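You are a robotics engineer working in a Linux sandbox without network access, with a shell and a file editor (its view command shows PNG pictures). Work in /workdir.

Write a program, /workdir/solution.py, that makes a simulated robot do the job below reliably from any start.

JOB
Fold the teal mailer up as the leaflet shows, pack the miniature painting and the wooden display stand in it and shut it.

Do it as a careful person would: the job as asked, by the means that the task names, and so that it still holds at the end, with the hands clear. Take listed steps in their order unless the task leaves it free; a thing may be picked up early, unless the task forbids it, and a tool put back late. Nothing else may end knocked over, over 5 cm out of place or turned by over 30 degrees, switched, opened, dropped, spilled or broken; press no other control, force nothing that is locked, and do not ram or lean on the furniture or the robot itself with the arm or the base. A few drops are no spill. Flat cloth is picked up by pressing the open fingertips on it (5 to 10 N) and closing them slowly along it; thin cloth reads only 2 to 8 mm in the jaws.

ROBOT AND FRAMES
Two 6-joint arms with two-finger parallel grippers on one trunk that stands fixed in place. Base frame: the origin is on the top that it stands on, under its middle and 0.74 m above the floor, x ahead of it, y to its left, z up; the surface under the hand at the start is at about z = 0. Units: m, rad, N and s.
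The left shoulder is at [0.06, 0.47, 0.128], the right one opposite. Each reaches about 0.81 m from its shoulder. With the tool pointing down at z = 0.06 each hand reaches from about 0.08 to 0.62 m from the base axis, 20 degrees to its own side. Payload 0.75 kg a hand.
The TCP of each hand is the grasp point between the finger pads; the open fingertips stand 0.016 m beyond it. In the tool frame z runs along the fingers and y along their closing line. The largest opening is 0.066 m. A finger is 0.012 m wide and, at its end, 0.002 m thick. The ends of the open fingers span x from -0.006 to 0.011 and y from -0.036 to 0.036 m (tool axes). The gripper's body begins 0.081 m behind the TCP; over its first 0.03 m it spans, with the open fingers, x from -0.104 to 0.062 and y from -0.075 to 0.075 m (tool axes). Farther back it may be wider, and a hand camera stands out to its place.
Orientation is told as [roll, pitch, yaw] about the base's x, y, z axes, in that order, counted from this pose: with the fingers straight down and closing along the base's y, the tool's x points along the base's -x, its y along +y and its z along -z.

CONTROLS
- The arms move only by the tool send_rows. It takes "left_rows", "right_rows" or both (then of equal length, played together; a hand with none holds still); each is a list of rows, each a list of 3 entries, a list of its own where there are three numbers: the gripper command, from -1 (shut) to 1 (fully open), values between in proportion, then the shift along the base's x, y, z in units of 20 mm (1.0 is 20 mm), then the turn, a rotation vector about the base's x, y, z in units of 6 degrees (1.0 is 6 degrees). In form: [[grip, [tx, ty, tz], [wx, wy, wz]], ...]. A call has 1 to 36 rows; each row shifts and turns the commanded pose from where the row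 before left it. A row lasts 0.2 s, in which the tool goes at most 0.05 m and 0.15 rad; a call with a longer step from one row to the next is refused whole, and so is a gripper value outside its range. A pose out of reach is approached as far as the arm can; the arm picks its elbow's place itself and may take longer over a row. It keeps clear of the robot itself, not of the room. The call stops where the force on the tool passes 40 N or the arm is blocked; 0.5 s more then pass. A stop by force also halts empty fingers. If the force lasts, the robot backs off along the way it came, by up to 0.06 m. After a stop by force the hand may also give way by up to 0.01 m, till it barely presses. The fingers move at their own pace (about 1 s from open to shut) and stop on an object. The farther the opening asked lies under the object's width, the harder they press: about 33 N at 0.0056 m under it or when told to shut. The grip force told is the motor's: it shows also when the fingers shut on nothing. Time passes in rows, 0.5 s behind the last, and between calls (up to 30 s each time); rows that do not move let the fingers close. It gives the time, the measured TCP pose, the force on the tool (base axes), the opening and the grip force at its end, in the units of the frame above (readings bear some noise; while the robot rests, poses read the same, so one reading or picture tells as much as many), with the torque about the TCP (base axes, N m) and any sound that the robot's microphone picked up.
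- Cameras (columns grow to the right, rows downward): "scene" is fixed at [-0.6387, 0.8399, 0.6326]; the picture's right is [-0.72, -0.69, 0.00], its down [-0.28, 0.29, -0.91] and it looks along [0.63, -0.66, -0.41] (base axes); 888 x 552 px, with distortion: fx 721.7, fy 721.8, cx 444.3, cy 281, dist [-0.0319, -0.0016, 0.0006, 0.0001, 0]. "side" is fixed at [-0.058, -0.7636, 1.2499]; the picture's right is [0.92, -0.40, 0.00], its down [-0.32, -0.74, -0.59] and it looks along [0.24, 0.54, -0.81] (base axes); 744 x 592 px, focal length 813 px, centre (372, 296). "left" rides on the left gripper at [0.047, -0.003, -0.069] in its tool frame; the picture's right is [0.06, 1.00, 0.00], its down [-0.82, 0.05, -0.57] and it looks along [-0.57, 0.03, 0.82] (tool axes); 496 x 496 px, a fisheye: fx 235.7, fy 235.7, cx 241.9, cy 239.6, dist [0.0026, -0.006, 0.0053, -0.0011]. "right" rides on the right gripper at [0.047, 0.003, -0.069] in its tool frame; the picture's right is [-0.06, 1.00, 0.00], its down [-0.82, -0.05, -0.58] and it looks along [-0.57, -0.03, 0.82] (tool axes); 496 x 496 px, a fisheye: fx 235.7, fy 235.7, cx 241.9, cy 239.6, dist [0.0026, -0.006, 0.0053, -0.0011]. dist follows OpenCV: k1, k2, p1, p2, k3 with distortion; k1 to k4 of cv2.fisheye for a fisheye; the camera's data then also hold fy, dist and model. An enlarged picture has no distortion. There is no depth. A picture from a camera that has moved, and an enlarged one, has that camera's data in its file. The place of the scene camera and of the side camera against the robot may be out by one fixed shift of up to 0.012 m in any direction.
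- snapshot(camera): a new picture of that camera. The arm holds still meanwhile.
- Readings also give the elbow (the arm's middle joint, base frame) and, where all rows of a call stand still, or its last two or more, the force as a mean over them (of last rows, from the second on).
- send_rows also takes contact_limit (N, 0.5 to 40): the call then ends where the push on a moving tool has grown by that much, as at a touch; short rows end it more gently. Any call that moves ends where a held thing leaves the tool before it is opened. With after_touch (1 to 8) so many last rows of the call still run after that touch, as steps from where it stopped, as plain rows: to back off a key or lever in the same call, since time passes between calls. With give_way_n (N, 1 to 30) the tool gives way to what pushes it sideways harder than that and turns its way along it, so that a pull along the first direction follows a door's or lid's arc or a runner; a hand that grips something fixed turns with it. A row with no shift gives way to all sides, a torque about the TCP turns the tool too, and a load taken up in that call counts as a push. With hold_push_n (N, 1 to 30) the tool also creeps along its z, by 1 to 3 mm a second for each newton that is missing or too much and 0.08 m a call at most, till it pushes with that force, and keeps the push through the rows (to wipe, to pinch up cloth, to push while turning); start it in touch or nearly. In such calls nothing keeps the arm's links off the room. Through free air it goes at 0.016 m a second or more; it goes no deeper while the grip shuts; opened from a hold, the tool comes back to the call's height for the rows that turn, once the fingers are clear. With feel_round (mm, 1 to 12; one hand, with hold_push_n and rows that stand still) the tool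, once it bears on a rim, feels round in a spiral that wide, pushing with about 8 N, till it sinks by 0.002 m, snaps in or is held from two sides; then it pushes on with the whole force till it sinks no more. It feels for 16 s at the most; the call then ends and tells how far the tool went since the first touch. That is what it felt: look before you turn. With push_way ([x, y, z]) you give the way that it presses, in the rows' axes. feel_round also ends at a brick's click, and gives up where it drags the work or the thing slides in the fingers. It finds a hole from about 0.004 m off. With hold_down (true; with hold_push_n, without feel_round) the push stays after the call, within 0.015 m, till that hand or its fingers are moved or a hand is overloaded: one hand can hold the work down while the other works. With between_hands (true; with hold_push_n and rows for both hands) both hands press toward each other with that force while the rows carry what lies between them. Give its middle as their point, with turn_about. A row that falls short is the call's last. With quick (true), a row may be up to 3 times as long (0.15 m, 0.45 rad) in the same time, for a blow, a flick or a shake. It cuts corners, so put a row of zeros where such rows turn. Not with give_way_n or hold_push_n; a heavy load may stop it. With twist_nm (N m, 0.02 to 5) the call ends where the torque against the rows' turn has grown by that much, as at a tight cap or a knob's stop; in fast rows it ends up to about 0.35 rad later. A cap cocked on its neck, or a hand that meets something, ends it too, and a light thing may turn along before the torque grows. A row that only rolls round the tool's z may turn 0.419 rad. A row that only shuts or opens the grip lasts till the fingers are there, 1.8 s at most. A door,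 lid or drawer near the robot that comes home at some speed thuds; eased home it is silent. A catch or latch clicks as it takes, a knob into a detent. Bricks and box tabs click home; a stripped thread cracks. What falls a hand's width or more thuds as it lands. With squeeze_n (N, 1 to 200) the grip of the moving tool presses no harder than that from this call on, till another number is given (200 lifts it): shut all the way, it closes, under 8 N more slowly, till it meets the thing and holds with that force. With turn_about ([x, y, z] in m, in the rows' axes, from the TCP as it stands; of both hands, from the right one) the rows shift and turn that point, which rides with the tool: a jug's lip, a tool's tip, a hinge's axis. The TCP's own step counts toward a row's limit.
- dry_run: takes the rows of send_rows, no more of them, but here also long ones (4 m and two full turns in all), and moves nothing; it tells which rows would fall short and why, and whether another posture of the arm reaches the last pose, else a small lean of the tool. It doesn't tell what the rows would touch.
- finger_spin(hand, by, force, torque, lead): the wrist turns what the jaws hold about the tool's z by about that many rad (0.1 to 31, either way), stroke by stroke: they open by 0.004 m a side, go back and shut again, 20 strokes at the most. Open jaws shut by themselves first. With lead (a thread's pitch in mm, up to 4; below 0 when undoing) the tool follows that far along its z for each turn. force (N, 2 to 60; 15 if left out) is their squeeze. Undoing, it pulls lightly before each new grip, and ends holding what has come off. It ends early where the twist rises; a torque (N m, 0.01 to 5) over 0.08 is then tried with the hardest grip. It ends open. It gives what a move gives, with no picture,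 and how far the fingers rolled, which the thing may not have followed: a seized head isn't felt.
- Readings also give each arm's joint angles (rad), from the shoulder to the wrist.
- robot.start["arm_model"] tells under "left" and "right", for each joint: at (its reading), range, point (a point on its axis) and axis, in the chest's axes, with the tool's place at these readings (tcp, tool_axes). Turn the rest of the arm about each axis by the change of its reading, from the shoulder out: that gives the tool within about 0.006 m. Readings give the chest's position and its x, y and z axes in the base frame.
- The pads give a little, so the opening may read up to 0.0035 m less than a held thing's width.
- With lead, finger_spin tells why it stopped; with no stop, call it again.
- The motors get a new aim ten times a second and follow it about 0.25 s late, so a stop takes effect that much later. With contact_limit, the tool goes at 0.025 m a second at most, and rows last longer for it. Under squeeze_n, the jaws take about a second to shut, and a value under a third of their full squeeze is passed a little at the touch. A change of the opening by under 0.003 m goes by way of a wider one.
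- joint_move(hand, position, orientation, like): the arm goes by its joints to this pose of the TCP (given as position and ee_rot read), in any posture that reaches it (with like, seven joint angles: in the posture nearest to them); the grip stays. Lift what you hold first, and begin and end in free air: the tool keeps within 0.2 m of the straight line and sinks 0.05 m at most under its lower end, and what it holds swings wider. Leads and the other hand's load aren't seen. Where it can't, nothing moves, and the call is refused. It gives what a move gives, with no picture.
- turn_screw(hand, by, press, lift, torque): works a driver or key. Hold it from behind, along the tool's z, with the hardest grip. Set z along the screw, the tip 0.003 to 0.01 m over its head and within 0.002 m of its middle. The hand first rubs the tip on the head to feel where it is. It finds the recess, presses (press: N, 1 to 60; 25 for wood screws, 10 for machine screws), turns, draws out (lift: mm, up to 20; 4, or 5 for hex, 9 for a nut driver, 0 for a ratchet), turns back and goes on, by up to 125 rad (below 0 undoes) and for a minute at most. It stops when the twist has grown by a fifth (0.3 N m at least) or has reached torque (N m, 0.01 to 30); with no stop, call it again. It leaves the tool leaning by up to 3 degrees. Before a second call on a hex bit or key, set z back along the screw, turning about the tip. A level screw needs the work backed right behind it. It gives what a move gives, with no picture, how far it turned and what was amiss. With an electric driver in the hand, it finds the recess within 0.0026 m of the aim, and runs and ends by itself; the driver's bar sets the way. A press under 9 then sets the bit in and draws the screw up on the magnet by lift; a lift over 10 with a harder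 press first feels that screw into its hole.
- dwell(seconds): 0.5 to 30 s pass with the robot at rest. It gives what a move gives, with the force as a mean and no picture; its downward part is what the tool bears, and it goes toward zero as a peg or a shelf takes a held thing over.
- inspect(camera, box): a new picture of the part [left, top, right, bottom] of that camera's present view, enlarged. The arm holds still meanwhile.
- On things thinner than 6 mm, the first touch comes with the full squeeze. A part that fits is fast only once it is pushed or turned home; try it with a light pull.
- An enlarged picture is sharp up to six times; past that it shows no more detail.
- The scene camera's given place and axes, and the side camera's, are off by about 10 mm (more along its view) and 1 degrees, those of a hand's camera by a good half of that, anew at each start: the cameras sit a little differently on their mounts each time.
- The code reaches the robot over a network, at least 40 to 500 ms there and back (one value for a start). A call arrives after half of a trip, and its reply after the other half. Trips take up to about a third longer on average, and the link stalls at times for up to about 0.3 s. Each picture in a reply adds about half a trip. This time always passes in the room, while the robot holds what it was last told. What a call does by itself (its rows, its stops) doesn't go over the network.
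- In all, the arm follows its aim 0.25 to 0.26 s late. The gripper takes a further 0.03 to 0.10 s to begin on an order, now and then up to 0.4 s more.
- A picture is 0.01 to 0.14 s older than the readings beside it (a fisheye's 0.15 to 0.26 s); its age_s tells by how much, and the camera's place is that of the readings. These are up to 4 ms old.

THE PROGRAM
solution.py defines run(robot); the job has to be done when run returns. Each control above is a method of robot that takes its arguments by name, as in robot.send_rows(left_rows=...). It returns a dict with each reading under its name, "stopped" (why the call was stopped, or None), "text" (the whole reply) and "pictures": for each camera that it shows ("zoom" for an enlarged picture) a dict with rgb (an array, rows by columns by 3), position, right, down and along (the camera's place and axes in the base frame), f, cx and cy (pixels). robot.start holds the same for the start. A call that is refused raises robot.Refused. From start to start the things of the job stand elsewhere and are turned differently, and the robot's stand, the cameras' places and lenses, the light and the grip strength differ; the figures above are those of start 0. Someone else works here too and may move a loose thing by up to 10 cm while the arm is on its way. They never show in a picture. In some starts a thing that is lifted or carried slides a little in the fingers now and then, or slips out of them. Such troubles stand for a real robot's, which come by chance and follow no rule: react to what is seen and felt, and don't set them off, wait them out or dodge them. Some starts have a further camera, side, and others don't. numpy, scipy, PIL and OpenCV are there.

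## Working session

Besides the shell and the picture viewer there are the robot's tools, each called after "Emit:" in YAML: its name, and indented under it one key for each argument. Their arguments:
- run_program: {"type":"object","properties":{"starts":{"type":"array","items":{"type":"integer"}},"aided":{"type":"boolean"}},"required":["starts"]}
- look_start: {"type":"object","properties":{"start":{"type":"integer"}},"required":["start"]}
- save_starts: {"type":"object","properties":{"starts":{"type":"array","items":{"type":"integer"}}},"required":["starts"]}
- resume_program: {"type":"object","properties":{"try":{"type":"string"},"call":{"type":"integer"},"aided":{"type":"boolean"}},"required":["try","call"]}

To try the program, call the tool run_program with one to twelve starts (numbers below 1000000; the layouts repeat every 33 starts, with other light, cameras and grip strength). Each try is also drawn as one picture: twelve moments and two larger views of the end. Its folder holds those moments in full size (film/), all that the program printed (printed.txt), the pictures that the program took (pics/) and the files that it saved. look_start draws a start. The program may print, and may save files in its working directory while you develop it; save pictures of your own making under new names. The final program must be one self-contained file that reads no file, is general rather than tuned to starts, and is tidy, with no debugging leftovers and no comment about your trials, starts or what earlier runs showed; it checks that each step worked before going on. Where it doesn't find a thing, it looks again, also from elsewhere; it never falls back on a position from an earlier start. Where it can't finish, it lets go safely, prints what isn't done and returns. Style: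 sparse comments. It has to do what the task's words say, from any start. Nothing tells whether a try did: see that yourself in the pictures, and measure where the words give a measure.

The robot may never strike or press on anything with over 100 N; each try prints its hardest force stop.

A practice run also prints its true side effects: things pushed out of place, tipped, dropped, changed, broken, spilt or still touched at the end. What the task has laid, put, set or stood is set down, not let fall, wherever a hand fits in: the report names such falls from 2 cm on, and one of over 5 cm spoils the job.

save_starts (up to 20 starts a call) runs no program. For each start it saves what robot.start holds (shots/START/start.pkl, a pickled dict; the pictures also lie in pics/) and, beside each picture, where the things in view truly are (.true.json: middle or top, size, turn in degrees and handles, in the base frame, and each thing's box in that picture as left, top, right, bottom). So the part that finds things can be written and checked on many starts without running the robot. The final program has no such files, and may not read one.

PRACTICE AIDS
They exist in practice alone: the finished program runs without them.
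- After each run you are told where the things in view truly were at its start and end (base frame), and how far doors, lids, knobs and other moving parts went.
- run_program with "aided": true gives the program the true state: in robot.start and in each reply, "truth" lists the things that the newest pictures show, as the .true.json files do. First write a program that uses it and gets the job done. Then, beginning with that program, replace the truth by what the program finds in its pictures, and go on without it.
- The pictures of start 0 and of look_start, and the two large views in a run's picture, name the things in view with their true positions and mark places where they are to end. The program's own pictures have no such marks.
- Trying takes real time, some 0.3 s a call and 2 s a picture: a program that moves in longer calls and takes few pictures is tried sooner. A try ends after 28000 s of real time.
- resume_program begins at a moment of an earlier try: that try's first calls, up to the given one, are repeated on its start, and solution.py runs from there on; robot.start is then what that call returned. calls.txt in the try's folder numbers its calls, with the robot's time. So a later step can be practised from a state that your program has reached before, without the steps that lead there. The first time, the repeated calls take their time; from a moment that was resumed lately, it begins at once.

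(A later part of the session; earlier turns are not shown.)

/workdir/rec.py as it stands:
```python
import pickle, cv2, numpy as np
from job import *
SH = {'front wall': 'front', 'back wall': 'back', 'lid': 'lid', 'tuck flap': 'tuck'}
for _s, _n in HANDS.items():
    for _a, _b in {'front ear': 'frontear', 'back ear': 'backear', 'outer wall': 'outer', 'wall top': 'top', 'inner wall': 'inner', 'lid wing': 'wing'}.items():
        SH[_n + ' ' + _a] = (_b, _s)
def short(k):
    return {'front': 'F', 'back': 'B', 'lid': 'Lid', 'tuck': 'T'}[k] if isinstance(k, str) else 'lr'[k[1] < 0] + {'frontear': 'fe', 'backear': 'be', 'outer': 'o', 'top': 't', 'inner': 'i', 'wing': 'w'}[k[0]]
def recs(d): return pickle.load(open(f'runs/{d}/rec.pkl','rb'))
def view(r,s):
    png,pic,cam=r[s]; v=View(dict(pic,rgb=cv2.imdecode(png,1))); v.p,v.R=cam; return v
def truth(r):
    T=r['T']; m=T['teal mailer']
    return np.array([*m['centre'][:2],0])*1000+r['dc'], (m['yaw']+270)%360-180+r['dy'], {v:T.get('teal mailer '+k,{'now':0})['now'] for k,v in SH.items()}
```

```bash
cd /workdir; sed -n 262,412p job.py
```

```text
    def hold_lid(self, side):
        """Takes the lid by its side and presses the box down by it; gives the goal that stands the back wall upright."""
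        def lid(a, grip=-1):
            bend = self.angles.get('lid', 0) + (a - back) / 4
            return self.along('lid', {'back': a, 'lid': bend}, 165, 82 * side, (-cs(72), -side * sn(72), 0), -U, grip)
        back = self.angles['back']
        self.approach({side: lid(back, 0.2)}, 85, 0)
        self.go({side: lid(back)})
        self.go({side: lid(max(back, 76))}, step=6)
        self.press({side: lid(max(back, 76))}, 12)
        return self.shifted(lid(89), 0, 0, (self.arms[side].goal[0] - lid(max(back, 76)).p)[2])._replace(push=-16 * UP)

    def roll_side(self, s):
        """Rolls the top and the inner wall over the ears."""
        def roll(*way):
            self.go({s: [self.straddle(s, *w) for w in way]}, step=6)

        def push(a):
            R = TILT @ tool(21, -90, -90, s)
            return self.at((0, s * (111 + 63 * cs(a)), 63 * sn(a) - 4 - (a - outer) / 6), R, finger(R, s * V, 52), 52 / 33 - 1)
        outer, top, inner = (self.angles.get((name, s), 0) for name in ('outer', 'top', 'inner'))
        upright = self.hold_front(-s) if self.angles.get(('outer', -s), 0) > 80 else self.hold_lid(-s)
        if top + inner < 60:
            self.approach({s: self.straddle(s, outer - 4, top, inner, 58, 16, 0, 60, 22)}, 10, 0, (0, 20 * s, 0))
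            roll((outer, top, inner, 56, 16, 1, 60, 4), (60, top + 3, inner + 3, 52, 16, 2, 60, 2), (78, top + 5, inner + 5, 46, 16, 2, 60),
                 (89, top + 10, 9, 40, 16, 3, 60))
        else:
            self.approach({s: push(outer - 6)}, 50, 0)
            self.go({s: [push(a) for a in np.linspace(outer, 90, 5)]}, step=6)
        if upright:
            self.go({-s: upright}, step=5)
        if top + inner < 60:
            roll((90, max(36, top + 15), 13, 38, 16, 4, 20))
            roll((90, 60, 12, 37, 16, 3, 4))
        roll((90, 85, 12, 35, 13, 3))
        roll((90, 104, 12, 34, 8, 3))
        self.wait(4)
        roll((90, 102, 30, 38, 3, 3), (90, 100, 45, 46, 0, 2))
        roll((90, 99, 58, 54, 0, 2))
        self.lock_side(s)
        self.angles.update({'back': 88, ('outer', s): 90, ('top', s): 81, ('inner', s): 98, ('frontear', s): 90, ('backear', s): 90})
        self.let_go(-s, far=120 if upright else 85)

    def pinch(self, s, width, z=14, down=0):
        return self.at((0, s * (110 - max(width, 10) / 2), z), TILT @ tool(0, -90, -90, s), grip=width / 33 - 1, push=-down * UP)

    def lock_side(self, s):
        """Pinches the inner wall's foot over the slots and eases off, so that its tabs drop in."""
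        self.go({s: [self.pinch(s, w) for w in (26, 22, 18, 14, 10, 5, 0, 0, 0)]})
        self.go({s: [self.pinch(s, 6.5)] * 3 + [self.pinch(s, 6.5, 13, 20)] * 3})
        self.go({s: [self.pinch(s, *w) for w in ((7.5, 13, 10), (9.6, 13), (9.6, 13), (13,), (13,))]})
        self.let_go(s, -0.1, 80)

    def press_ridge(self, s, v, R, force):
        """Presses shut fingers on the top of a side wall."""
        goal = self.at((0, s * v, 66 + 2.5 * abs(R[2, 1])), R, grip=-1)
        self.approach({s: above(goal, 8)}, 50, 0)
        self.press({s: goal}, force)
        if self.arms[s].pose[0][2] < 60:
            raise Stuck('the fingers missed the side wall')

    def seat_tabs(self, s, clicks):
        self.press_ridge(s, 102.5, TILT @ tool(0, -90, -90, s), 14)
        self.wait(1)
        self.leave(s, far=25)
        if self.clicks < clicks:
            self.go({s: [self.pinch(s, 46, 85)._replace(p=self.pinch(s, 26, 85).p), self.pinch(s, 46, 60), self.pinch(s, 40)]}, step=12)
            self.lock_side(s)

    def along(self, name, angles, u, v, way, camera, grip):
        """The goal that takes a panel with the tool in its plane; way and camera are given on the flat blank."""
        Q, t = fold({**self.angles, **angles})[name][:2]
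        return self.at(Q @ (u, v, HALF) + t, Q @ axes(way, camera), grip=grip)

    def bend_wings(self, held=94, lean=50):
        """Both hands turn a wing each, so that their twists on the lid cancel."""
        def goals(share, grip, end=held):
            return {s: self.along(('wing', s), {('wing', s): start[s] + (end - start[s]) * share}, 208, s * 120,
                                  (-cs(lean), -s * sn(lean), 0), -U, grip) for s in HANDS}

        def turn(shares):
            self.go({s: [goals(k, -1)[s] for k in shares] for s in HANDS}, step=8)
        start = {s: self.angles.get(('wing', s), 0) for s in HANDS}
        self.approach(goals(0, 0.3), 75, 0)
        self.go(goals(0, -1))
        turn(np.linspace(0, 1, 9))
        self.wait(3)
        turn(np.linspace(1, 0.55, 4))
        self.go({s: [Goal(*self.arms[s].goal, 0.3)] * 3 for s in HANDS})
        self.leave(1, -1)
        self.angles.update({('wing', s): KEPT * held for s in HANDS})

    def pinch_wing(self, s, lean=68):
        """One finger sweeps the wing round while the other passes behind the lid; then the jaws crease it."""
        Q, t = fold(self.angles)['lid'][:2]

        def goals(*way):
            return [self.at(Q @ (208, s * v, width / 2 - 3) + t, Q @ axes((-cs(lean), -s * sn(lean), 0), -U), grip=width / 33 - 1)
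                    for v, width in way]
        self.hold_front(-s)
        self.approach({s: goals((140, 37))[0]}, 40, 0)
        self.go({s: goals((120, 37), (98, 43), (78, 37), (68, 28), (66, 18))}, step=7)
        self.go({s: goals(*[(66, 9)] * 6, *[(66, w) for w in (20, 32, 44, 56, 66, 66, 66)])})
        self.go({s: goals((165, 66))}, step=15)
        self.angles['wing', s] = 89
        self.let_go(-s)

    def bend_tuck(self, held=105, lean=32):
        def goal(a, grip=-1):
            return self.along('tuck', {'tuck': a}, 281, -66, (-cs(lean), sn(lean), 0), -U, grip)
        start = self.angles.get('tuck', 0)
        self.hold_front(1)
        self.approach({-1: goal(start, 0.3)}, 65, 0)
        self.go({-1: goal(start)})
        self.go({-1: [goal(a) for a in np.linspace(start, held, 9)]}, step=8)
        self.wait(2)
        self.go({-1: [goal(a) for a in np.linspace(held, 0.54 * held, 4)]}, step=8)
        self.angles['tuck'] = 0.54 * held
        self.let_go(-1, 0.3)
        self.let_go(1)

    def corner(self, lid, tuck, r, pitch, gap=0, off=0, force=0):
        """One fingertip on the tuck, r from its crease, and the other over the lid."""
        placed = fold({**self.angles, 'lid': lid, 'tuck': tuck})
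        (Q, t), (L, l) = placed['tuck'][:2], placed['lid'][:2]
        p, R = Q @ (259.1 + r, 10, -off - 1) + t, rv([0, -np.radians(pitch), 0]) @ tool(25, -90, 0, -1)
        across = R[:, 1] * np.sign(R[0, 1])
        width = np.clip(((p - l) @ L[:, 2] + 1 + gap) / max(0.05, -across @ L[:, 2]), 0, 66)
        return self.at(p, R, finger(R, -U, width), width / 33 - 1, force * Q[:, 2])

    def shut_lid(self):
        """The right hand steers the corner of lid and tuck in while the left one holds the box down by its side wall."""
        def steer(*way):
            self.go({-1: [corner(*w) for w in way]}, step=6)

        def corner(lid, tuck, r, *more):
            lid = max(lid, start)
            return self.corner(lid, tuck, r, np.interp(lid, (6, 25, 40, 55, 66, 73, 79, 85), (-20, -10, 3, 17, 26, 26, 18, 7)), *more)

        def home(z, push):
            R = rv(V * np.radians(14)) @ tool(25, -90, 0, -1)
            return self.at((-28, 10, z), R, finger(R, U, 46), 46 / 33 - 1, -push * UP)
        start, tuck = self.angles.get('lid', 0), self.angles['tuck']
        self.press_ridge(1, 104, tool(45, -90, 90), 18)
        self.approach({-1: corner(0, tuck, 42, 12, 8)}, 50, 0)
        steer((0, tuck, 42, 10), (6, 80, 42, 6, 0, 2))
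        self.angles['back'] = 89
        steer((12, 98, 42, 3, 0, 3), (25, 106, 42, 1, 0, 3), (40, 106, 42, 0, 0, 3))
        steer((55, 110, 41, 0, 0, 4), (66, 110, 40, 0, 0, 4))
        steer((73, 108, 36, 0, 0, 4))
        steer((79, 104, 22, 0, 0, 3))
```

```bash
cd /workdir; cat vis.py; cat tips.py
```

```text
import copy
from collections import namedtuple
from contextlib import suppress
from functools import cached_property
import cv2
import numpy as np
from scipy.ndimage import map_coordinates
from scipy.spatial.transform import Rotation

UP = np.array([0., 0, 1])


def rv(v):
    return Rotation.from_rotvec(v).as_matrix()


def lg(R):
    return Rotation.from_matrix(R).as_rotvec()


def unit(v):
    v = np.asarray(v, float)
    return v / np.linalg.norm(v)


def sn(d):
    return np.sin(np.radians(d))


def cs(d):
    return np.cos(np.radians(d))


def rz(d):
    return rv(UP * np.radians(d))


def die_line():
    """name: (parent, hinge point, way away from the hinge, outline) in mm; u runs to the lid, v to the left."""
    def both(half):
        return half + [(u, -v) for u, v in half[::-1]]

    def ends(half):
        return half + [(-u, v) for u, v in half[::-1]]
    notch = [(-130 + 10 * sn(a), 10 * cs(a)) for a in (0, 25, 50, 75)]
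    corner = [(293.5 + 22 * sn(a), 70.5 + 22 * cs(a)) for a in (0, 22.5, 45, 67.5, 90)]
    slots = [(66.5, 108.3), (-66.5, 108.3)]
    P = {'base': (None, (0, 0), (1, 0), both(slots)),
         'front': ('base', (-66.5, 0), (-1, 0), both([(-66.5, 105), (-130, 105)] + notch)),
         'back': ('base', (66.5, 0), (1, 0), both([(66.5, 105), (129.5, 105)])),
         'lid': ('back', (129.5, 0), (1, 0), both([(129.5, 97), (259.1, 97)])),
         'tuck': ('lid', (259.1, 0), (1, 0), both([(259.1, 92.5)] + corner))}
    ear = [(69, 105), (69, 163), (72.6, 168), (111, 168), (124.2, 143.5), (126.5, 105)]
    wing = [(131.7, 97), (133, 105), (137, 114), (145.2, 124), (158, 133.9), (171, 141.8), (187, 151),
            (233.3, 151), (252, 97)]
    for s in (1, -1):
        side = {'frontear': ('front', 105, [(-u, v) for u, v in ear]), 'backear': ('back', 105, ear),
                'wing': ('lid', 97, wing), 'outer': ('base', 108.3, ends([(67.5, 108.3), (67.5, 171.3)])),
                'top': (('outer', s), 171.3, ends([(63.5, 171.3), (63.5, 178)])),
                'inner': (('top', s), 178, ends([(63.5, 178), (60.5, 240)]))}
        for name, (parent, v0, outline) in side.items():
            P[name, s] = (parent, (0, s * v0), (0, s), [(u, s * v) for u, v in outline])
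    return P


PANELS = die_line()
NAMES = list(PANELS)
SLOTS = [[(a * 21, b * 100), (a * 48.5, b * 100), (a * 48.5, b * 104.5), (a * 21, b * 104.5)]
         for a in (1, -1) for b in (1, -1)]
HALF = 1.5


def panel_map():
    labels = np.full((1400, 1400), -1, np.int8)
    for i, (*_, outline) in enumerate(PANELS.values()):
        cv2.fillPoly(labels, [np.round(2 * np.array(outline) + 700).astype(np.int32)], i)
    return labels


LABELS = panel_map()


def panel_at(X):
    """The number of the panel at these points of the flat blank, or -1."""
    i = np.clip(2 * X[..., :2] + 700.5, 0, 1399).astype(int)
    return LABELS[i[..., 1], i[..., 0]]


def edge_samples():
    """Points along each panel's rim: place, direction off the panel, the panel's number, and whether it is a cut."""
    out = []
    for i, (*_, outline) in enumerate(PANELS.values()):
        for loop in [outline] + (SLOTS if i == 0 else []):
            for a, b in zip(np.array(loop, float), np.roll(loop, -1, 0)):
                n = int(np.linalg.norm(b - a) / 3.9)
                for p in (a + (b - a) * (k + 0.5) / n for k in range(n)):
                    d = unit([b[1] - a[1], a[0] - b[0]])
                    slot = loop is not outline
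                    d *= np.sign(d @ (np.mean(loop, 0) - p)) if slot else 1 - 2 * (panel_at(p + 1.2 * d) == i)
                    cut = slot or panel_at(p + 0.8 * d) < 0
                    out.append(([*p + d * (cut - 0.5), HALF], [*d, 0], i, cut))
    return map(np.array, zip(*out))


RIM, OFF, OWNER, CUT = edge_samples()


def fold(angles):
    """Each panel's placement (R, t) and its hinge (point, axis) in the mailer's frame."""
    out = {}
    for name, (parent, at, way, _) in PANELS.items():
        R, t = out[parent][:2] if parent else (np.eye(3), np.zeros(3))
        at, axis = np.array([*at, HALF]), np.array([way[1], -way[0], 0])
        Q = R @ rv(axis * np.radians(angles.get(name, 0)))
        out[name] = (Q, R @ at + t - Q @ at, R @ at + t, R @ axis)
    return out


def chain(name):
    return [name] + chain(PANELS[name][0]) if name else []


CARRIES = np.array([[hinge in chain(name) for hinge in NAMES] for name in NAMES])
RIGID = np.zeros(3 + len(NAMES))


class View:
    def __init__(self, pic):
        self.pic = pic
        self.R = Rotation.from_matrix(np.array([pic['right'], pic['down'], pic['along']]).T).as_matrix()
        self.p = 1000 * np.array(pic['position'], float)
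        self.f = np.array([pic['f'], pic.get('fy', pic['f'])])
        self.c = np.array([pic['cx'], pic['cy']])
        self.k = np.zeros(5) if pic.get('dist') is None else np.array(pic['dist'], float)
        self.fisheye = pic.get('model') == 'fisheye'
        self.rgb = cv2.GaussianBlur(pic['rgb'].astype(np.float32), (0, 0), 0.6)
        r, g, b = np.moveaxis(self.rgb, 2, 0)
        self.light = self.rgb.max(2)
        pale = (self.rgb.min(2) > 0.62 * self.light) & (self.light > 90) & (g < 1.25 * r)
        self.white = np.median(self.rgb[pale] / g[pale, None], 0) if pale.sum() > 500 else np.ones(3)
        self.teal = g - r / self.white[0]
        self.card = (self.teal > 0.25 * self.light + 3) & (b < 1.7 * g * self.white[2])
        dark = ((self.light < 75) & ~self.card).astype(np.uint8)
        self.robot = cv2.dilate(cv2.morphologyEx(dark, cv2.MORPH_OPEN, np.ones((9, 9))), np.ones((7, 7))) > 0

    def project(self, X):
        k = self.k
        if self.fisheye:
            r = np.hypot(X[:, 0], X[:, 1]) + 1e-9
            th = np.arctan2(r, X[:, 2])
            xy = X[:, :2] * (th * np.polyval([*k[3::-1], 1], th ** 2) / r)[:, None]
        else:
            xy = X[:, :2] / np.maximum(X[:, 2:], 1)
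            xy = xy * np.polyval([k[1], k[0], 1], np.minimum((xy ** 2).sum(1), 2))[:, None]
        return xy * self.f + self.c

    def pixels(self, X):
        return self.project((X - self.p) @ self.R)

    def rays(self, px):
        xy = (np.asarray(px, float) - self.c) / self.f
        d = np.linalg.norm(xy, axis=1) + 1e-9
        r = d.copy()
        for _ in range(6):
            r = d / np.polyval([*self.k[(3 if self.fisheye else 1)::-1], 1], r ** 2)
        th = r if self.fisheye else np.arctan(r)
        return np.c_[xy * (np.sin(th) / d)[:, None], np.cos(th)]

    @cached_property
    def probes(self):
        """Sight lines through a grid of pixels that the robot does not fill, and whether each shows teal."""
        rows, cols = np.nonzero(~self.robot[::6, ::6])
        rays = self.rays(6 * np.c_[cols, rows]) @ self.R.T
        return rays[rays[:, 2] < 0], self.card[6 * rows, 6 * cols][rays[:, 2] < 0]

    def sample(self, image, px, order=1):
        return map_coordinates(image, [px[..., 1], px[..., 0]], order=order, mode='constant', output=np.float32)


class Mailer:
    def __init__(self, centre, yaw, angles):
        self.centre, self.yaw, self.angles = np.array(centre, float), yaw, dict(angles)
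        M = rz(yaw)
        Q, t, hinges, axes = map(np.array, zip(*fold(angles).values()))
        self.Q, self.t, self.hinges, self.axes = M @ Q, t @ M.T + centre, hinges @ M.T + centre, axes @ M.T

    def bent(self, angles):
        return Mailer(self.centre, self.yaw, {**self.angles, **angles})

    def place(self, X, owner):
        return np.einsum('nij,nj->ni', self.Q[owner], X) + self.t[owner]

    def hits(self, eye, X):
        """For the sight lines from the eye through X: where (as a share of the way) each meets each panel."""
        e, d = (eye - self.t)[:, None] @ self.Q, (X - eye) @ self.Q
        s = (HALF + HALF * np.sign(e[..., 2] - HALF) - e[..., 2]) / (d[..., 2] + 1e-9)
        return np.where((s > 0) & (panel_at(e + d * s[..., None]) == np.arange(len(s))[:, None]), s, np.inf)


class Edges:
    """The rims that a view should show; where ends is set the teal ends there, elsewhere only its shade changes."""

    def __init__(self, view, mailer):
        eye = ((view.p - mailer.t)[:, None] @ mailer.Q)[OWNER, 0]
        flat = RIM + UP * HALF * np.sign(eye[:, 2:] - HALF)
        dist = np.linalg.norm(eye - flat, axis=1)
        sight, X, off = (eye - flat) / dist[:, None], mailer.place(flat, OWNER), mailer.place(OFF, OWNER) - mailer.t[OWNER]
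        inner, outer = mailer.hits(view.p, X - 2.5 * off), mailer.hits(view.p, X + np.where(CUT, 4, 2)[:, None] * off)
        inner[OWNER, np.arange(len(X))] = outer[OWNER, np.arange(len(X))] = np.inf
        behind = (outer.min(0) - 1) * dist
        ends = np.isinf(behind) | CUT & ((sight * OFF).sum(1) * 3 * view.f[0] / dist > 0.8)
        normals = mailer.Q[:, :, 2]
        shaded = CUT & (behind > 6) & (np.abs((normals[OWNER] * normals[outer.argmin(0)]).sum(1)) < 0.8)
        keep = (np.abs(sight[:, 2]) > 0.1) & ((inner.min(0) - 1) * dist > -1) & (behind > -1) & (ends | shaded)
        px = view.pixels(X)
        keep &= (view.sample(view.robot, px) == 0) & (view.sample(view.light, px) > 0) & ((X - view.p) @ view.R[:, 2] > 0.2 * dist)
        self.view, self.flat, self.owner, self.ends = view, flat[keep], OWNER[keep], ends[keep]
        self.X, self.off, self.px, self.outline = X[keep], off[keep], px[keep], np.isinf(behind[keep])
        normal = (view.pixels(self.X + np.cross(normals[self.owner], self.off)) - self.px)[:, ::-1] * [1, -1]
        normal *= np.sign(((view.pixels(self.X + self.off) - self.px) * normal).sum(1))[:, None]
        self.normal = normal / (np.linalg.norm(normal, axis=1)[:, None] + 1e-9)

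    def find(self, reach):
        """Along each normal: how far off the edge lies in the picture, and whether one was found."""
        view, s = self.view, np.arange(-reach - 3, reach + 3.1, 0.5)
        blur = np.where(self.ends & ~self.outline, 1.1, 0.5)[:, None]
        at = self.px[:, None] + self.normal[:, None] * (s - blur)[..., None]
        teal = view.sample(view.teal, at)
        drop = teal[:, :-4] - teal[:, 4:]
        drop[~self.ends] = np.abs(drop[~self.ends])
        good = np.roll(view.sample(view.card, at) > 0.5, 1, 1)[:, :-4] & (drop > 0.14 * teal[:, :-4] + 2)
        good &= view.sample(view.robot, at)[:, 2:-2] == 0
        good[:, 1:-1] &= (drop[:, 1:-1] >= drop[:, :-2]) & (drop[:, 1:-1] >= drop[:, 2:])
        good[:, [0, -1]] = False
        s = s[2:-2]
        j = np.clip(np.where(good, np.minimum(drop, 25) / (1 + (2 * s / reach) ** 2), 0).argmax(1), 1, len(s) - 2)
        i = np.arange(len(at))
        a, b, c = drop[i, j - 1], drop[i, j], drop[i, j + 1]
        return s[j] + 0.25 * np.clip((a - c) / np.minimum(a - 2 * b + c, -1e-6), -1, 1), good[i, j]

    def misses(self, mailer, target):
        """How far the edges lie from their targets, their places, and how they move in the picture with these."""
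        X = mailer.place(self.flat, self.owner)
        now, *moved = ((self.view.pixels(X + d) * self.normal).sum(1) for d in np.r_[[0 * UP], 0.1 * np.eye(3)])
        return target - now, X, (np.array(moved) - now).T / 0.1


def fit(views, mailer, spread, slack, reaches):
    """Moves the mailer (x, y, yaw, hinges: by spread) and the cameras (by slack: mm, degrees) till the edges match."""
    n = 3 + len(NAMES)
    sigma = np.r_[spread, np.tile(np.repeat(slack, 3), len(views))] + 1e-4
    x, first, cameras = np.zeros(len(sigma)), mailer, [(view.p, view.R) for view in views]
    for reach in reaches:
        edges, scale = [Edges(view, mailer) for view in views], max(0.6, reach / 5)
        seen = [(d + (e.px * e.normal).sum(1), found) for e in edges for d, found in [e.find(reach)]]
        for _ in range(4):
            H, g = np.diag(sigma ** -2), -x / sigma ** 2
            for k, (e, (target, found)) in enumerate(zip(edges, seen)):
                miss, X, G = e.misses(mailer, target)
                J = np.zeros((len(X), len(x)))
                J[:, :2], J[:, 2] = G[:, :2], np.radians(np.cross(X - mailer.centre, G)[:, 2])
                J[:, 3:n] = np.radians((np.cross(X[:, None] - mailer.hinges, G[:, None]) * mailer.axes).sum(2)) * CARRIES[e.owner]
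                J[:, n + 6 * k:n + 6 * k + 6] = np.c_[-G, np.radians(np.cross(G, X - e.view.p))]
                w = found / (1 + (miss / scale) ** 2) / (2.5 * scale) ** 2
                H, g = H + J.T @ (J * w[:, None]), g + J.T @ (w * miss)
            x += np.linalg.solve(H, g)
            mailer = Mailer(first.centre + [*x[:2], 0], first.yaw + x[2], {h: first.angles.get(h, 0) + a for h, a in zip(NAMES, x[3:])})
            for view, (p, R), d in zip(views, cameras, x[n:].reshape(-1, 6)):
                view.p, view.R = p + d[:3], rv(np.radians(d[3:])) @ R
    return mailer, np.linalg.inv(H)


def agreement(views, mailer, within=1.5):
    """For each panel: how many of its rim's points match the pictures, and how many should be seen."""
    out = np.zeros((2, len(NAMES)))
    for view in views:
        edges = Edges(view, mailer)
        d, found = edges.find(within + 1)
        out += [np.bincount(edges.owner, w, len(NAMES)) for w in (found & (np.abs(d) < within), None)]
    return out


def match(views, mailer):
    matched, shown = agreement(views, mailer).sum(1)
    return matched / max(shown, 100)


def search(views, mailer, far, turn, step):
    """Shifts and turns the mailer to where its outline best parts teal from the rest; gives that share too."""
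    reach = np.arange(-far, far + 1, step)
    shifts, turns = np.array([(x, y, 0) for x in reach for y in reach]), np.arange(-turn, turn + 1, 0.4 * step)
    score, count = np.zeros((len(turns), len(shifts))), 1
    for view in views:
        edges = Edges(view, mailer)
        X, off = edges.X[edges.outline][::4], edges.off[edges.outline][::4]
        sight = (X - view.p) / np.linalg.norm(X - view.p, axis=1)[:, None]
        off = np.cross(sight, np.cross(off, sight))
        off *= 0.8 * step / np.linalg.norm(off, axis=1)[:, None]
        count += len(X)
        for k, a in enumerate(turns):
            for sign in (1, -1):
                Y = (X - sign * off - mailer.centre) @ rz(a).T + mailer.centre + shifts[:, None]
                score[k] += sign * view.sample(view.card, view.pixels(Y.reshape(-1, 3)), 0).reshape(len(shifts), -1).sum(1)
    score = score / count - 0.001 * (np.abs(turns)[:, None] + 0.4 * np.linalg.norm(shifts, axis=1))
    k, i = np.unravel_index(score.argmax(), score.shape)
    return Mailer(mailer.centre + shifts[i], mailer.yaw + turns[k], mailer.angles), score.max()


def likeness(views, mailer, within=1.5):
    matched, shown = agreement(views, mailer, within).sum(1)
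    wrong = sum((np.isfinite(mailer.hits(view.p, view.p + rays)).any(0) != card).sum() for view in views for rays, card in [view.probes])
    return matched - 0.4 * shown - 0.5 * wrong


def track(views, guesses, loose):
    """The mailer as the views show it, from guesses at it; loose names the hinges that may stand at any angle."""
    def refine(mailer, reaches):
        spread = [20, 20, 10] + [8 if h in loose else 2.5 for h in NAMES]
        return fit([copy.copy(view) for view in views], mailer, spread, (0.3, 0.1), reaches)[0]
    mailer = max((refine(search(views, guess, 120, 40, 10)[0], (10, 6, 4, 3)) for guess in guesses), key=lambda m: likeness(views, m))
    for _ in range(3):
        before = mailer
        for hinge in loose:
            other = max((mailer.bent({hinge: a}) for a in range(-5, 125, 5)), key=lambda m: likeness(views, m, 3))
            if abs(other.angles[hinge] - mailer.angles[hinge]) > 4:
                other = refine(other, (8, 5, 3))
                mailer = other if likeness(views, other) > likeness(views, mailer) + 8 else mailer
        if mailer is before:
            break
    return mailer


class Plan:
    """The table from above: each point's colour against the table's own, from the view that looks down on it best."""

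    def __init__(self, views, middle, half, step, z):
        self.step = step
        x, y = (middle[k] + np.arange(-half[k], half[k] + step, step) for k in (0, 1))
        self.X = np.stack(np.broadcast_arrays(x, y[:, None], z), -1)
        steepest, colour = np.full(self.X.shape[:2], 0.5), np.zeros((2, *self.X.shape[:2]))
        for view in views:
            px = view.pixels(self.X.reshape(-1, 3)).reshape(*steepest.shape, 2)
            r, g, b = (view.sample(view.rgb[..., k], px) + 10 for k in range(3))
            steep = (view.p[2] - z) / np.linalg.norm(self.X - view.p, axis=2) * (view.sample(view.robot, px) == 0) * (g > 12)
            colour = np.where(steep > steepest, np.log([r / g / view.white[0], b / g / view.white[2]]), colour)
            steepest = np.maximum(steep, steepest)
        self.unseen, (self.red, self.blue) = steepest == 0.5, colour

    def share(self, mask, size):
        return cv2.blur(mask.astype(np.float32), (int(size / self.step),) * 2)

    def wood(self):
        return (abs(self.red - 0.19) < 0.14) & (abs(self.blue + 0.24) < 0.17)

    def paint(self):
        red, blue = self.red, self.blue
        teal, grey = (red < -0.3) & (abs(blue - 0.08) < 0.17), (abs(red) < 0.15) & (abs(blue - 0.07) < 0.2)
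        sea, field = (red < -0.15) & (abs(blue - 0.47) < 0.2), (abs(red - 0.1) < 0.2) & (blue < -0.35)
        return ~teal & ~grey & (self.share(sea, 130) > 0.015) & (self.share(field, 130) > 0.015)

    def blocks(self):
        return self.X[self.share((self.red > 0.38) | (self.blue > 0.7), 12) > 0.6][:, :2]

    def find(self, item):
        """The item's place (x, y, turn), and the share of it that shows there."""
        mask = np.where(self.unseen, 0.25, item.colour(self)).astype(np.float32)
        reach = np.arange(-60, 60 + self.step, self.step)
        best, place = 0, None
        for a in np.arange(0, 180, 2 * self.step):
            u, v = reach * cs(a) + reach[:, None] * sn(a), reach[:, None] * cs(a) - reach * sn(a)
            out = np.maximum(abs(u) - item.length / 2, abs(v) - item.width / 2)
            score = cv2.filter2D(mask, -1, np.clip(-out / 3, -1, 1) * (out < 9), borderType=cv2.BORDER_CONSTANT)
            if score.max() > best:
                best, place = score.max(), np.array([*self.X.reshape(-1, 3)[score.argmax(), :2], a])
        return place, best * self.step ** 2 / item.length / item.width


Item = namedtuple('Item', 'name length width colour z')
ITEMS = Item('painting', 80, 55, Plan.paint, 16), Item('display stand', 70, 40, Plan.wood, 9)
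from vis import *
def tip_corners(views):
    """The two corners of each open fingertip in a hand camera's pictures: left pair, then right pair."""
    light = np.percentile([v.light for v in views], 80, axis=0).astype(np.float32)
    x0, y0 = (views[0].c - [200, 130]).astype(int)
    fine = cv2.resize(light[y0:y0 + 220, x0:x0 + 400], None, fx=4, fy=4, interpolation=cv2.INTER_CUBIC)
    level = (np.percentile(fine, 15) + cv2.dilate(fine, np.ones((25, 25)))) / 2
    dark = cv2.morphologyEx((fine < np.minimum(level, 100)).astype(np.uint8), cv2.MORPH_OPEN, np.ones((5, 5)))
    out = []
    for side, half in ((1, dark[:, :800]), (-1, dark[:, :799:-1])):
        loops = cv2.findContours(np.ascontiguousarray(half), cv2.RETR_EXTERNAL, cv2.CHAIN_APPROX_NONE)[0]
        c = max(loops, key=cv2.contourArea)[:, 0].astype(float)
        c = np.roll(c, -np.argmax(c @ [0.8, -1]), 0)
        dist = np.linalg.norm(c - c[0], axis=1) / 4
        lines = []
        for way, near, far in ((1, 4, 22), (-1, 4, 14), (-1, 28, 46)):
            d = dist[::way]
            q = c[::way][np.argmax(d > near):np.argmax(d > far)]
            n = np.linalg.svd(q - q.mean(0), full_matrices=False)[2][1]
            lines.append([*n, -n @ q.mean(0)])
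        for a, b in zip(lines, lines[1:]):
            x, y, w = np.cross(a, b)
            out.append([x0 - 0.375 + (x / w if side > 0 else 1599 - x / w) / 4, y0 - 0.375 + y / w / 4])
    return np.array(out)
```

```bash
cd /workdir; cat dev.py mk.py lg.sh r2.py; ls runs/081_start140 runs/081_start140/film
```

```text
import sys, pickle
np.set_printoptions(precision=1, suppress=True, linewidth=200)
SH = {'front wall': 'front', 'back wall': 'back', 'lid': 'lid', 'tuck flap': 'tuck'}
for _s, _n in HANDS.items():
    for _a, _b in {'front ear': 'frontear', 'back ear': 'backear', 'outer wall': 'outer', 'wall top': 'top', 'inner wall': 'inner', 'lid wing': 'wing'}.items():
        SH[_n + ' ' + _a] = (_b, _s)
def short(k):
    return {'front': 'F', 'back': 'B', 'lid': 'Lid', 'tuck': 'T'}[k] if isinstance(k, str) else 'lr'[k[1] < 0] + {'frontear': 'fe', 'backear': 'be', 'outer': 'o', 'top': 't', 'inner': 'i', 'wing': 'w'}[k[0]]
class Spy:
    def __init__(s, robot):
        s.robot, s.start, s.Refused, s.T, s.last, s.b, s.quiet = robot, robot.start, robot.Refused, {}, {}, None, False
        s.note(robot.start); s.mom = 0
    def note(s, r):
        s.T.update({t['name']: t for t in r.get('truth', [])}); s.time = r.get('time')
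    def angles(s):
        return {v: s.T['teal mailer ' + k]['now'] for k, v in SH.items() if 'teal mailer ' + k in s.T}
    def state(s, full=False):
        m = s.T.get('teal mailer'); A = s.angles()
        now = {short(k): round(a) for k, a in A.items()}
        if m: now['M'] = f"{m['centre'][0]*1000:.0f},{m['centre'][1]*1000:.0f},{m['centre'][2]*1000:.0f},{(m['yaw']+270)%360-180:.0f},t{m['tilt']}"
        out = ' '.join(f'{k}={v}' for k, v in now.items() if v != (0 if full else s.last.get(k, 0))); s.last = now
        return out
    def __getattr__(s, name):
        def call(**k):
            r = getattr(s.robot, name)(**k); s.note(r)
            if name == 'send_rows' and (not s.quiet or r['stopped'] or max(np.linalg.norm(r[h + '_force']) for h in HANDS.values()) > 31 or 'out of reach' in r['text'] or 'heard' in r['text']):
                b = s.b; out = ''
                for side, h in HANDS.items():
                    if h + '_rows' in k:
                        a = b.arms[side]; a.read(r); M = rz(b.yaw)
                        out += f" {h[0].upper()}{b.local(*a.pose)[0].round().astype(int)} e{((a.pose[0]-a.goal[0])@M).round().astype(int)} F{(a.force@M).round().astype(int)} w{a.width:.1f}{(a.moment@M*100).round().astype(int) if getattr(s, 'mom', 0) else ''}".replace('  ', ' ').replace('[ ', '[').replace('  ', ' ')
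                snd = [l for l in r['text'].split('\n') if 'heard' in l.lower() or 'short' in l.lower()]
                print(f"{s.robot._n - 1}{out} {s.state()}", (r['stopped'] or '')[:75], *[l[:150] for l in snd])
            elif 'click' in r['text']: print(s.robot._n - 1, name, s.state(), r['text'].count('click'), 'clicks')
            elif not s.quiet:
                st = s.state()
                if st: print(s.robot._n - 1, name, st)
            return r
        return call
TN = {'painting': 'miniature painting', 'display stand': 'wooden display stand'}
REC = []
def true_pose(b):
    m = b.robot.T['teal mailer']; return np.array([1000 * m['centre'][0], 1000 * m['centre'][1], (m['yaw'] + 270) % 360 - 180])
def true_item(b, item):
    t = b.robot.T[TN[item.name]]; return np.array([1000 * t['centre'][0], 1000 * t['centre'][1], t['yaw']])
def callno(b): return b.n0 + b.robot.robot._n - 1
def save(b):
    d = {k: v for k, v in b.__dict__.items() if k not in ('robot', 'arms', 'places', 'views', 'packed', 'carrying', 'what', 'shots')}; d['n0'] = callno(b)
    d['packed_'] = {i.name: v for i, v in b.packed.items()}
    pickle.dump((d, {s: a.__dict__ for s, a in b.arms.items()}, b.robot.T), open(f's{callno(b)}.pkl', 'wb'))
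def load(robot):
    import base64
    d, arms, T = pickle.loads(base64.b64decode(BLOB)); b = Logged.__new__(Logged); b.__dict__.update(d, robot=robot, arms={s: Arm.__new__(Arm) for s in HANDS}, carrying=None, places={}, views=[])
    b.packed = {i: d['packed_'][i.name] for i in ITEMS if i.name in d['packed_']}; robot.T = {**T, **robot.T}
    for s, a in arms.items(): b.arms[s].__dict__.update(a)
    return b
def record(b, kind, views, **k):
    REC.append(dict(k, kind=kind, call=callno(b), views=[(cv2.imencode('.png', v.pic['rgb'])[1], {a: c for a, c in v.pic.items() if a != 'rgb'}, v.p, v.R) for v in views],
        T={n: {a: t.get(a) for a in ('centre', 'yaw', 'now', 'size', 'tilt')} for n, t in b.robot.T.items()}, d=b.d))
    pickle.dump(REC, open('rec.pkl', 'wb'))
class Logged(Job):
    n0, d, what, count = 0, np.zeros(3), '', 0
    def find_blank(b):
        if FROM: return b.look(b.mailer, ())
        Job.find_blank(b); b.d = np.r_[b.centre[:2], b.yaw] - true_pose(b)
        print('cal', callno(b), true_pose(b), b.d, 'sights', *[np.r_[np.linalg.norm(p), np.degrees(np.linalg.norm(lg(R)))] for p, R in b.sights.values()]); save(b)
    def achieve(b, what, *a, **k):
        if FROM and FROM[0].replace('_', ' ') not in what: return
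        FROM.clear(); b.what, b.count = what, 0
        Job.achieve(b, what, *a, **k); b.what = 'seat'; b.count = 0
        if UNTIL and UNTIL.replace('_', ' ') in what: raise KeyboardInterrupt
    def attempt(b, act, loose=()):
        if FROM and FROM[0] != 'drag': return
        FROM.clear(); b.count += 1; name = act.__name__ if act.__name__ in ('slide_box', 'drag', 'press_lid') else b.what
        b.robot.quiet = not (any(l and l.replace('_', ' ') in name for l in LOUD) or b.count == 2 and 'again' in LOUD and 'clear' not in name and name != 'drag')
        Job.attempt(b, act, loose); b.robot.quiet = True
        e = np.r_[b.centre[:2], b.yaw] - true_pose(b) - b.d; A = b.robot.angles()
        off = {short(h): round(b.angles.get(h, 0) - a) for h, a in A.items() if abs(b.angles.get(h, 0) - a) > 4}
        print(f'> {name} @{callno(b)} {b.robot.state()}', f'ERR{e}' if np.abs(e / [2.5, 2.5, 1.2]).max() > 1 else '', str(off).replace("'", '') if off else '', f'm{b.m:.2f}' if b.m < .75 else '')
        save(b); sys.stdout.flush()
    def look(b, before, loose):
        b.robot.quiet = True; guess = b.mailer
        try: Job.look(b, before, loose)
        finally:
            b.m = match(b.views, b.mailer); b.robot.snapshot(camera='scene')
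            record(b, 'look', b.views, name=b.what, loose=loose, **{n: (m.centre, m.yaw, m.angles) for n, m in dict(guess=guess, before=before, found=b.mailer).items()})
    def snap(b, *sides):
        b.shots = Job.snap(b, *sides); return b.shots
    def survey(b, *items):
        try: Job.survey(b, *items)
        finally: record(b, 'survey', b.shots)
        for i in items:
            t = true_item(b, i); e = b.places[i] - t; e[2] = (e[2] + 90) % 180 - 90
            if np.abs(e).max() > 8 or b.count == 1: print('  survey', i.name, t.round(), e.round())
    def spot(b, item, s, near):
        try: place = Job.spot(b, item, s, near)
        finally: record(b, 'spot', b.shots, item=item.name, near=near)
        t = true_item(b, item); e = place - t; e[2] = (e[2] + 90) % 180 - 90
        if np.abs(e).max() > 6: print('  spot', item.name, t.round(), e.round())
        return place
    def set_aside(b, item, *a):
        Job.set_aside(b, item, *a); print('  aside', item.name, true_item(b, item).round(), b.workplace)
    def draw_out(b, item, s):
        Job.draw_out(b, item, s); print('  drawn', item.name, true_item(b, item).round())
    def pack(b, item):
        Job.pack(b, item); t, m = true_item(b, item), true_pose(b); print('  packed', item.name, ((t - m)[:2] @ rz(m[2])[:2, :2]).round(), round((t[2] - m[2] + 90) % 180 - 90), b.packed.get(item))
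def run(robot):
    so = sys.stdout; sys.stdout = open('log.txt', 'w'); spy = Spy(robot); spy.quiet = True
    b = spy.b = load(spy) if BLOB else Logged(spy)
    try:
        b.work(); b.wait(20); print('DONE', spy.time, spy.state(True))
    except KeyboardInterrupt: print('UNTIL', spy.state(True))
    except Exception:
        import traceback; print(*traceback.format_exc().split('\n')[-6:], spy.state(True), sep='\n')
    finally: sys.stdout.close(); sys.stdout = so
import sys,re,base64,os
# mk.py [blob.pkl] [from=step] [until=step] [loud=a,b] [extra=file]
opt=dict(a.split('=') for a in sys.argv if '=' in a); args=[a for a in sys.argv if '=' not in a]
src=''.join(re.sub(r'(?m)^from (vis|tips|core|job) import \*\n','',open(f).read())+'\n' for f in ['vis.py','tips.py','core.py','job.py','dev.py']+opt.get('extra','').split())
blob=base64.b64encode(open(args[1],'rb').read()).decode() if len(args)>1 else ''
open('solution.py','w').write(src+f'BLOB={blob!r}\nFROM={[opt["from"]] if "from" in opt else []}\nLOUD={opt.get("loud","").split(",")}\nUNTIL={opt.get("until","")!r}\n')
compile(src,'s','exec')
# lg.sh run : the lines that tell of trouble
for d in runs/$1_*; do echo "== $d"; python3 - $d <<'P'
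import sys,re
last=None; L=open(sys.argv[1]+'/log.txt').read().split('\n'); prev=''; n=0
steps=[l.split('@')[0] for l in L if l.startswith('>')]
for l in L:
    l=l.rstrip()
    if l.startswith('>'):
        k=l.split('@')[0]; rep=steps.count(k)>1 and k not in('> drag ','> clear the workplace ') and (k!='> seat ' or steps.count(k)>2)
        if rep or 'ERR' in l or 'press' in k or 'slide' in k or re.search(r' m0\.[0-6]',l): print(l[:170])
    elif re.match(r'\d+ ',l):
        if 'stopped' in l and 'held thing' not in l or 'reach' in l: print(l[:200])
    elif l.startswith('  survey') or l.startswith('  spot') or l.startswith('  packed') or not l: pass
    else: print(l[:170] if not l.startswith('DONE') else re.sub(r' (l|r)(fe|be|o)=90','',l))
P
done
from rec import *
import sys
np.set_printoptions(precision=1, suppress=True, linewidth=200)
def views(r):
    V = []
    for png, pic, p, R in r['views']:
        v = View(dict(pic, rgb=cv2.imdecode(png, 1))); v.p, v.R = p, R; V.append(v)
    return V
def truth(r):
    T = r['T']; m = T['teal mailer']; d = r['d']
    return Mailer(np.array([*m['centre'][:2], 0]) * 1000 + [*d[:2], 0], (m['yaw'] + 270) % 360 - 180 + d[2], {v: T.get('teal mailer ' + k, {'now': 0})['now'] for k, v in SH.items()})
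def looks(d): return [r for r in recs(d) if r['kind'] == 'look']
def at(d, call): return min(looks(d), key=lambda r: abs(r['call'] - call))
def crop(v, m, k=3, half=100, marks=True):
    c = v.pixels(m.centre + np.array([[20, 0, 60.]]))[0].round().astype(int)
    im = cv2.copyMakeBorder(v.pic['rgb'], half, half, half, half, 0)[c[1]:c[1] + 2 * half, c[0]:c[0] + 2 * half]
    im = cv2.resize(im, None, fx=k, fy=k, interpolation=cv2.INTER_CUBIC)
    e = Edges(v, m); d, f = e.find(2.5); ok = f & (abs(d) < 1.5)
    for q, o, en in zip((e.px - c + half + .5) * k - .5, ok, e.ends) if marks else (): cv2.circle(im, tuple(q.round().astype(int)), 1, ((255, 255, 0) if en else (0, 255, 255)) if o else (255, 0, 0) if en else (255, 0, 255), -1)
    return im[::-1, ::-1]
if __name__ == '__main__':
    r = at(sys.argv[1], int(sys.argv[2])); V = views(r); ms = [Mailer(*r['found']), fit(views(r), truth(r), [5, 5, 2] + [0] * len(NAMES), (.01, .01), (6, 4, 3))[0]]
    print(r['name'], r['call'], [round(likeness(V, m)) for m in ms], [round(match(V, m), 2) for m in ms])
    cv2.imwrite('/tmp/a.png', np.vstack([np.hstack([crop(v, m, 3, 80) for m in ms] + [crop(v, ms[0], 3, 80, False)]) for v in V])[..., ::-1])
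runs/081_start140:
calls.txt
film
film.png
log.txt
pics
printed.txt
rec.pkl
s103.pkl
s116.pkl
s132.pkl
s149.pkl
s168.pkl
s196.pkl
s225.pkl
s240.pkl
s25.pkl
s255.pkl
s270.pkl
s285.pkl
s37.pkl
s56.pkl
s72.pkl
s89.pkl
solution.py

runs/081_start140/film:
00_0s.png
01_43s.png
02_80s.png
03_108s.png
04_158s.png
05_197s.png
06_263s.png
07_325s.png
08_443s.png
09_514s.png
10_615s.png
11_619s.png
```

```bash
cd /workdir; cat runs/081_start140/log.txt | cut -c1-200; echo; cat runs/081_start132/log.txt | cut -c1-200 | tail -40
```

```text
cal 25 [174.  28.  30.] [-3.9  1.7  0.1] sights [0.9 0.4] [0.5 0.3]
  survey painting [346. 367. 132.] [-4.  2.  0.]
  survey display stand [ 239. -435. -142.] [-2.  3. -2.]
> clear the workplace @37 M=174,28,2,30,t0   
42 L[205 126 2] e[0 7 -1] F[-2 10 30] w58.8  
45 L[205 126 2] e[0 7 -1] F[-2 14 31] w58.9  
46 L[205 125 2] e[0 5 -1] F[-1 13 29] w56.6  
47 L[205 124 2] e[0 4 -1] F[-3 13 31] w53.8 M=173,28,2,30,t0 
> pry up the left wing @56 lw=22 M=175,24,2,29,t0   
> lift the lid @72 B=40 Lid=1 lw=23 M=175,23,2,29,t0   
> drag @89 B=36 Lid=-1 M=238,18,2,10,t0   
> drag @103 M=249,14,2,3,t0   
> drag @116 M=249,12,2,2,t0   
> raise the front wall @132 F=22 B=33 Lid=0 lfe=-2 M=251,5,2,3,t0   
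> fold up the back wall @149 B=72 Lid=1 lfe=-1 lw=20   
> fold up the front wall @168 F=90 lfe=-26 rfe=-26   
> fold in the left ears @196 F=81 B=65 lfe=77 lbe=80 M=251,0,2,2,t0   
> fold in the right ears @225 B=66 Lid=0 lfe=62 lbe=79 lo=1 rfe=78 rbe=79 M=254,2,2,3,t0  {lfe: 13} 
> raise the left wall @240 F=87 lfe=63 lo=0 lt=23 li=-1 M=253,4,2,3,t0  {F: -4, lfe: 9, lo: 7, lt: -19, li: 6} 
241 L[-25 244 67] e[0 1 3] F[1 0 1] w40.3 R[-78 -46 94] e[0 1 0] F[-1 -4 -1] w33.3  
242 L[-25 243 19] e[0 0 0] F[0 0 1] w40.3 R[-72 -37 48] e[0 -2 2] F[0 -1 1] w33.3  
243 R[-72 -37 45] e[0 -2 -1] F[-2 -5 5] w2.7 F=84 M=252,4,2,3,t0 
244 R[-71 -36 71] e[1 -1 -3] F[1 1 -4] w2.5 F=73 lt=15 li=-2 M=251,4,15,3,t10 
245 L[-26 213 18] e[-1 0 -2] F[-2 2 1] w40.3 lt=18 M=251,5,15,3,t11 
246 R[-69 -36 45] e[0 -1 -2] F[-2 -4 19] w2.5 F=88 M=252,5,2,3,t0 
247 L[-23 98 128] e[-1 -1 -2] F[-2 4 -2] w40.3 F=87 lfe=64 lt=25 li=-1 
248 dwell F=88
249 L[-23 234 89] e[1 -1 0] F[3 -2 -1] w40.3  
250 R[-70 -54 118] e[2 -1 -2] F[1 1 -2] w36.4  
> raise the left wall @255   {lfe: 4, lo: 4, lt: -17, li: 9} 
> raise the left wall @270 F=87 B=65 lt=26 ro=1 M=252,6,2,3,t0  {lt: -15, li: 12} 
> raise the left wall @285 lfe=65 ro=0 M=252,7,2,3,t0  {lt: -14, li: 13} 
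    Job.achieve(b, what, *a, **k); b.what = 'seat'; b.count = 0
    ~~~~~~~~~~~^^^^^^^^^^^^^^^^^^
  File "solution.py", line 1336, in achieve
    raise Stuck(f'it did not work to {what}')
<run_path>.Stuck: it did not work to raise the left wall

F=87 B=65 lfe=65 lbe=79 lt=26 li=-1 lw=20 rfe=78 rbe=79 M=252,7,2,3,t0

> roll in the left wall @240 Lid=1 lt=81 li=98 rbe=77 M=236,40,2,-3,t0   
> seat @251 lt=90 li=89  {lt: -9, li: 9} 
> raise the right wall @266 B=86 rfe=83 rbe=89 ro=45 rt=1 ri=1 M=237,39,2,-3,t0  {lt: -9, li: 9, rfe: -6, rbe: -9} 
281 R[1 -97 15] e[1 -3 0] F[0 0 0] w32.7 F=87 rfe=90 rbe=90 ro=90 rt=99 ri=59 M=238,37,2,-3,t0 stopped in row 3 (right hand): the held thing left the tool; the commanded 
284 R[ 4 -103 21] e[4 0 7] F[-1 -7 -2] w13.6 rt=81 ri=98 M=239,38,2,-2,t0  heard: click, click
> roll in the right wall @291   {lt: -9, li: 9} 
> seat @302 rt=90 ri=90  {lt: -9, li: 9, rt: -9, ri: 8} 
  survey painting [564. 304.  17.] [ 3. -1. -5.]
309 L[270 283 184] e[-43 1 70] F[-3 1 3] w65.9  stopped in row 12 (left hand): the force on the tool passed its limit at 40
a hand was stopped on its way
> pack the painting @316   {lt: -9, li: 9, rt: -9, ri: 8} 
317 L[112 332 247] e[-1 3 -3] F[-4 1 -2] w65.9 R[-36 -367 252] e[0 1 2] F[-2 -2 -3] w65.8  
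321 R[-65 -294 290] e[0 0 0] F[1 1 3] w65.8  
323 L[269 277 188] e[-47 -4 74] F[-6 0 0] w65.9  stopped in row 13 (left hand): the force on the tool passed its limit at 45
a hand was stopped on its way
324 L[268 278 182] e[-1 1 -6] F[5 -1 0] w65.9  
325 L[272 283 255] e[-2 3 8] F[3 0 -1] w65.9  
> pack the painting @330   {lt: -9, li: 9, rt: -9, ri: 9} 
337 L[269 286 185] e[-43 5 71] F[2 -1 6] w65.9  stopped in row 12 (left hand): the force on the tool passed its limit at 40
a hand was stopped on its way
339 L[267 286 220] e[-9 -2 -24] F[1 0 1] w65.9  stopped in row 4 (left hand): the force on the tool passed its limit at 41 
> pack the painting @344   {lt: -9, li: 9, rt: -9, ri: 9} 
351 L[267 281 189] e[-49 0 75] F[1 -1 5] w65.9  stopped in row 12 (left hand): the force on the tool passed its limit at 59
a hand was stopped on its way
353 L[265 280 209] e[-9 -3 -40] F[6 -2 3] w65.9  stopped in row 3 (left hand): the force on the tool passed its limit at 40 
> pack the painting @358   {lt: -9, li: 9, rt: -9, ri: 9} 
365 L[266 277 188] e[-47 -4 74] F[-2 0 5] w65.9  stopped in row 13 (left hand): the force on the tool passed its limit at 56
a hand was stopped on its way
367 L[264 279 215] e[-9 -1 -33] F[0 0 2] w65.9  stopped in row 4 (left hand): the force on the tool passed its limit at 41 
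> pack the painting @372   {lt: -9, li: 9, rt: -9, ri: 9} 
379 L[268 285 189] e[-47 4 75] F[-4 2 4] w65.9  stopped in row 12 (left hand): the force on the tool passed its limit at 40
a hand was stopped on its way
> pack the painting @386   {lt: -9, li: 9, rt: -9, ri: 9} 
    Job.achieve(b, what, *a, **k); b.what = 'seat'; b.count = 0
    ~~~~~~~~~~~^^^^^^^^^^^^^^^^^^
  File "solution.py", line 1336, in achieve
    raise Stuck(f'it did not work to {what}')
<run_path>.Stuck: it did not work to pack the painting

F=87 B=86 Lid=1 lfe=90 lbe=90 lo=90 lt=90 li=89 lw=21 rfe=90 rbe=90 ro=90 rt=90 ri=90 rw=1 M=239,38,2,-2,t0
```

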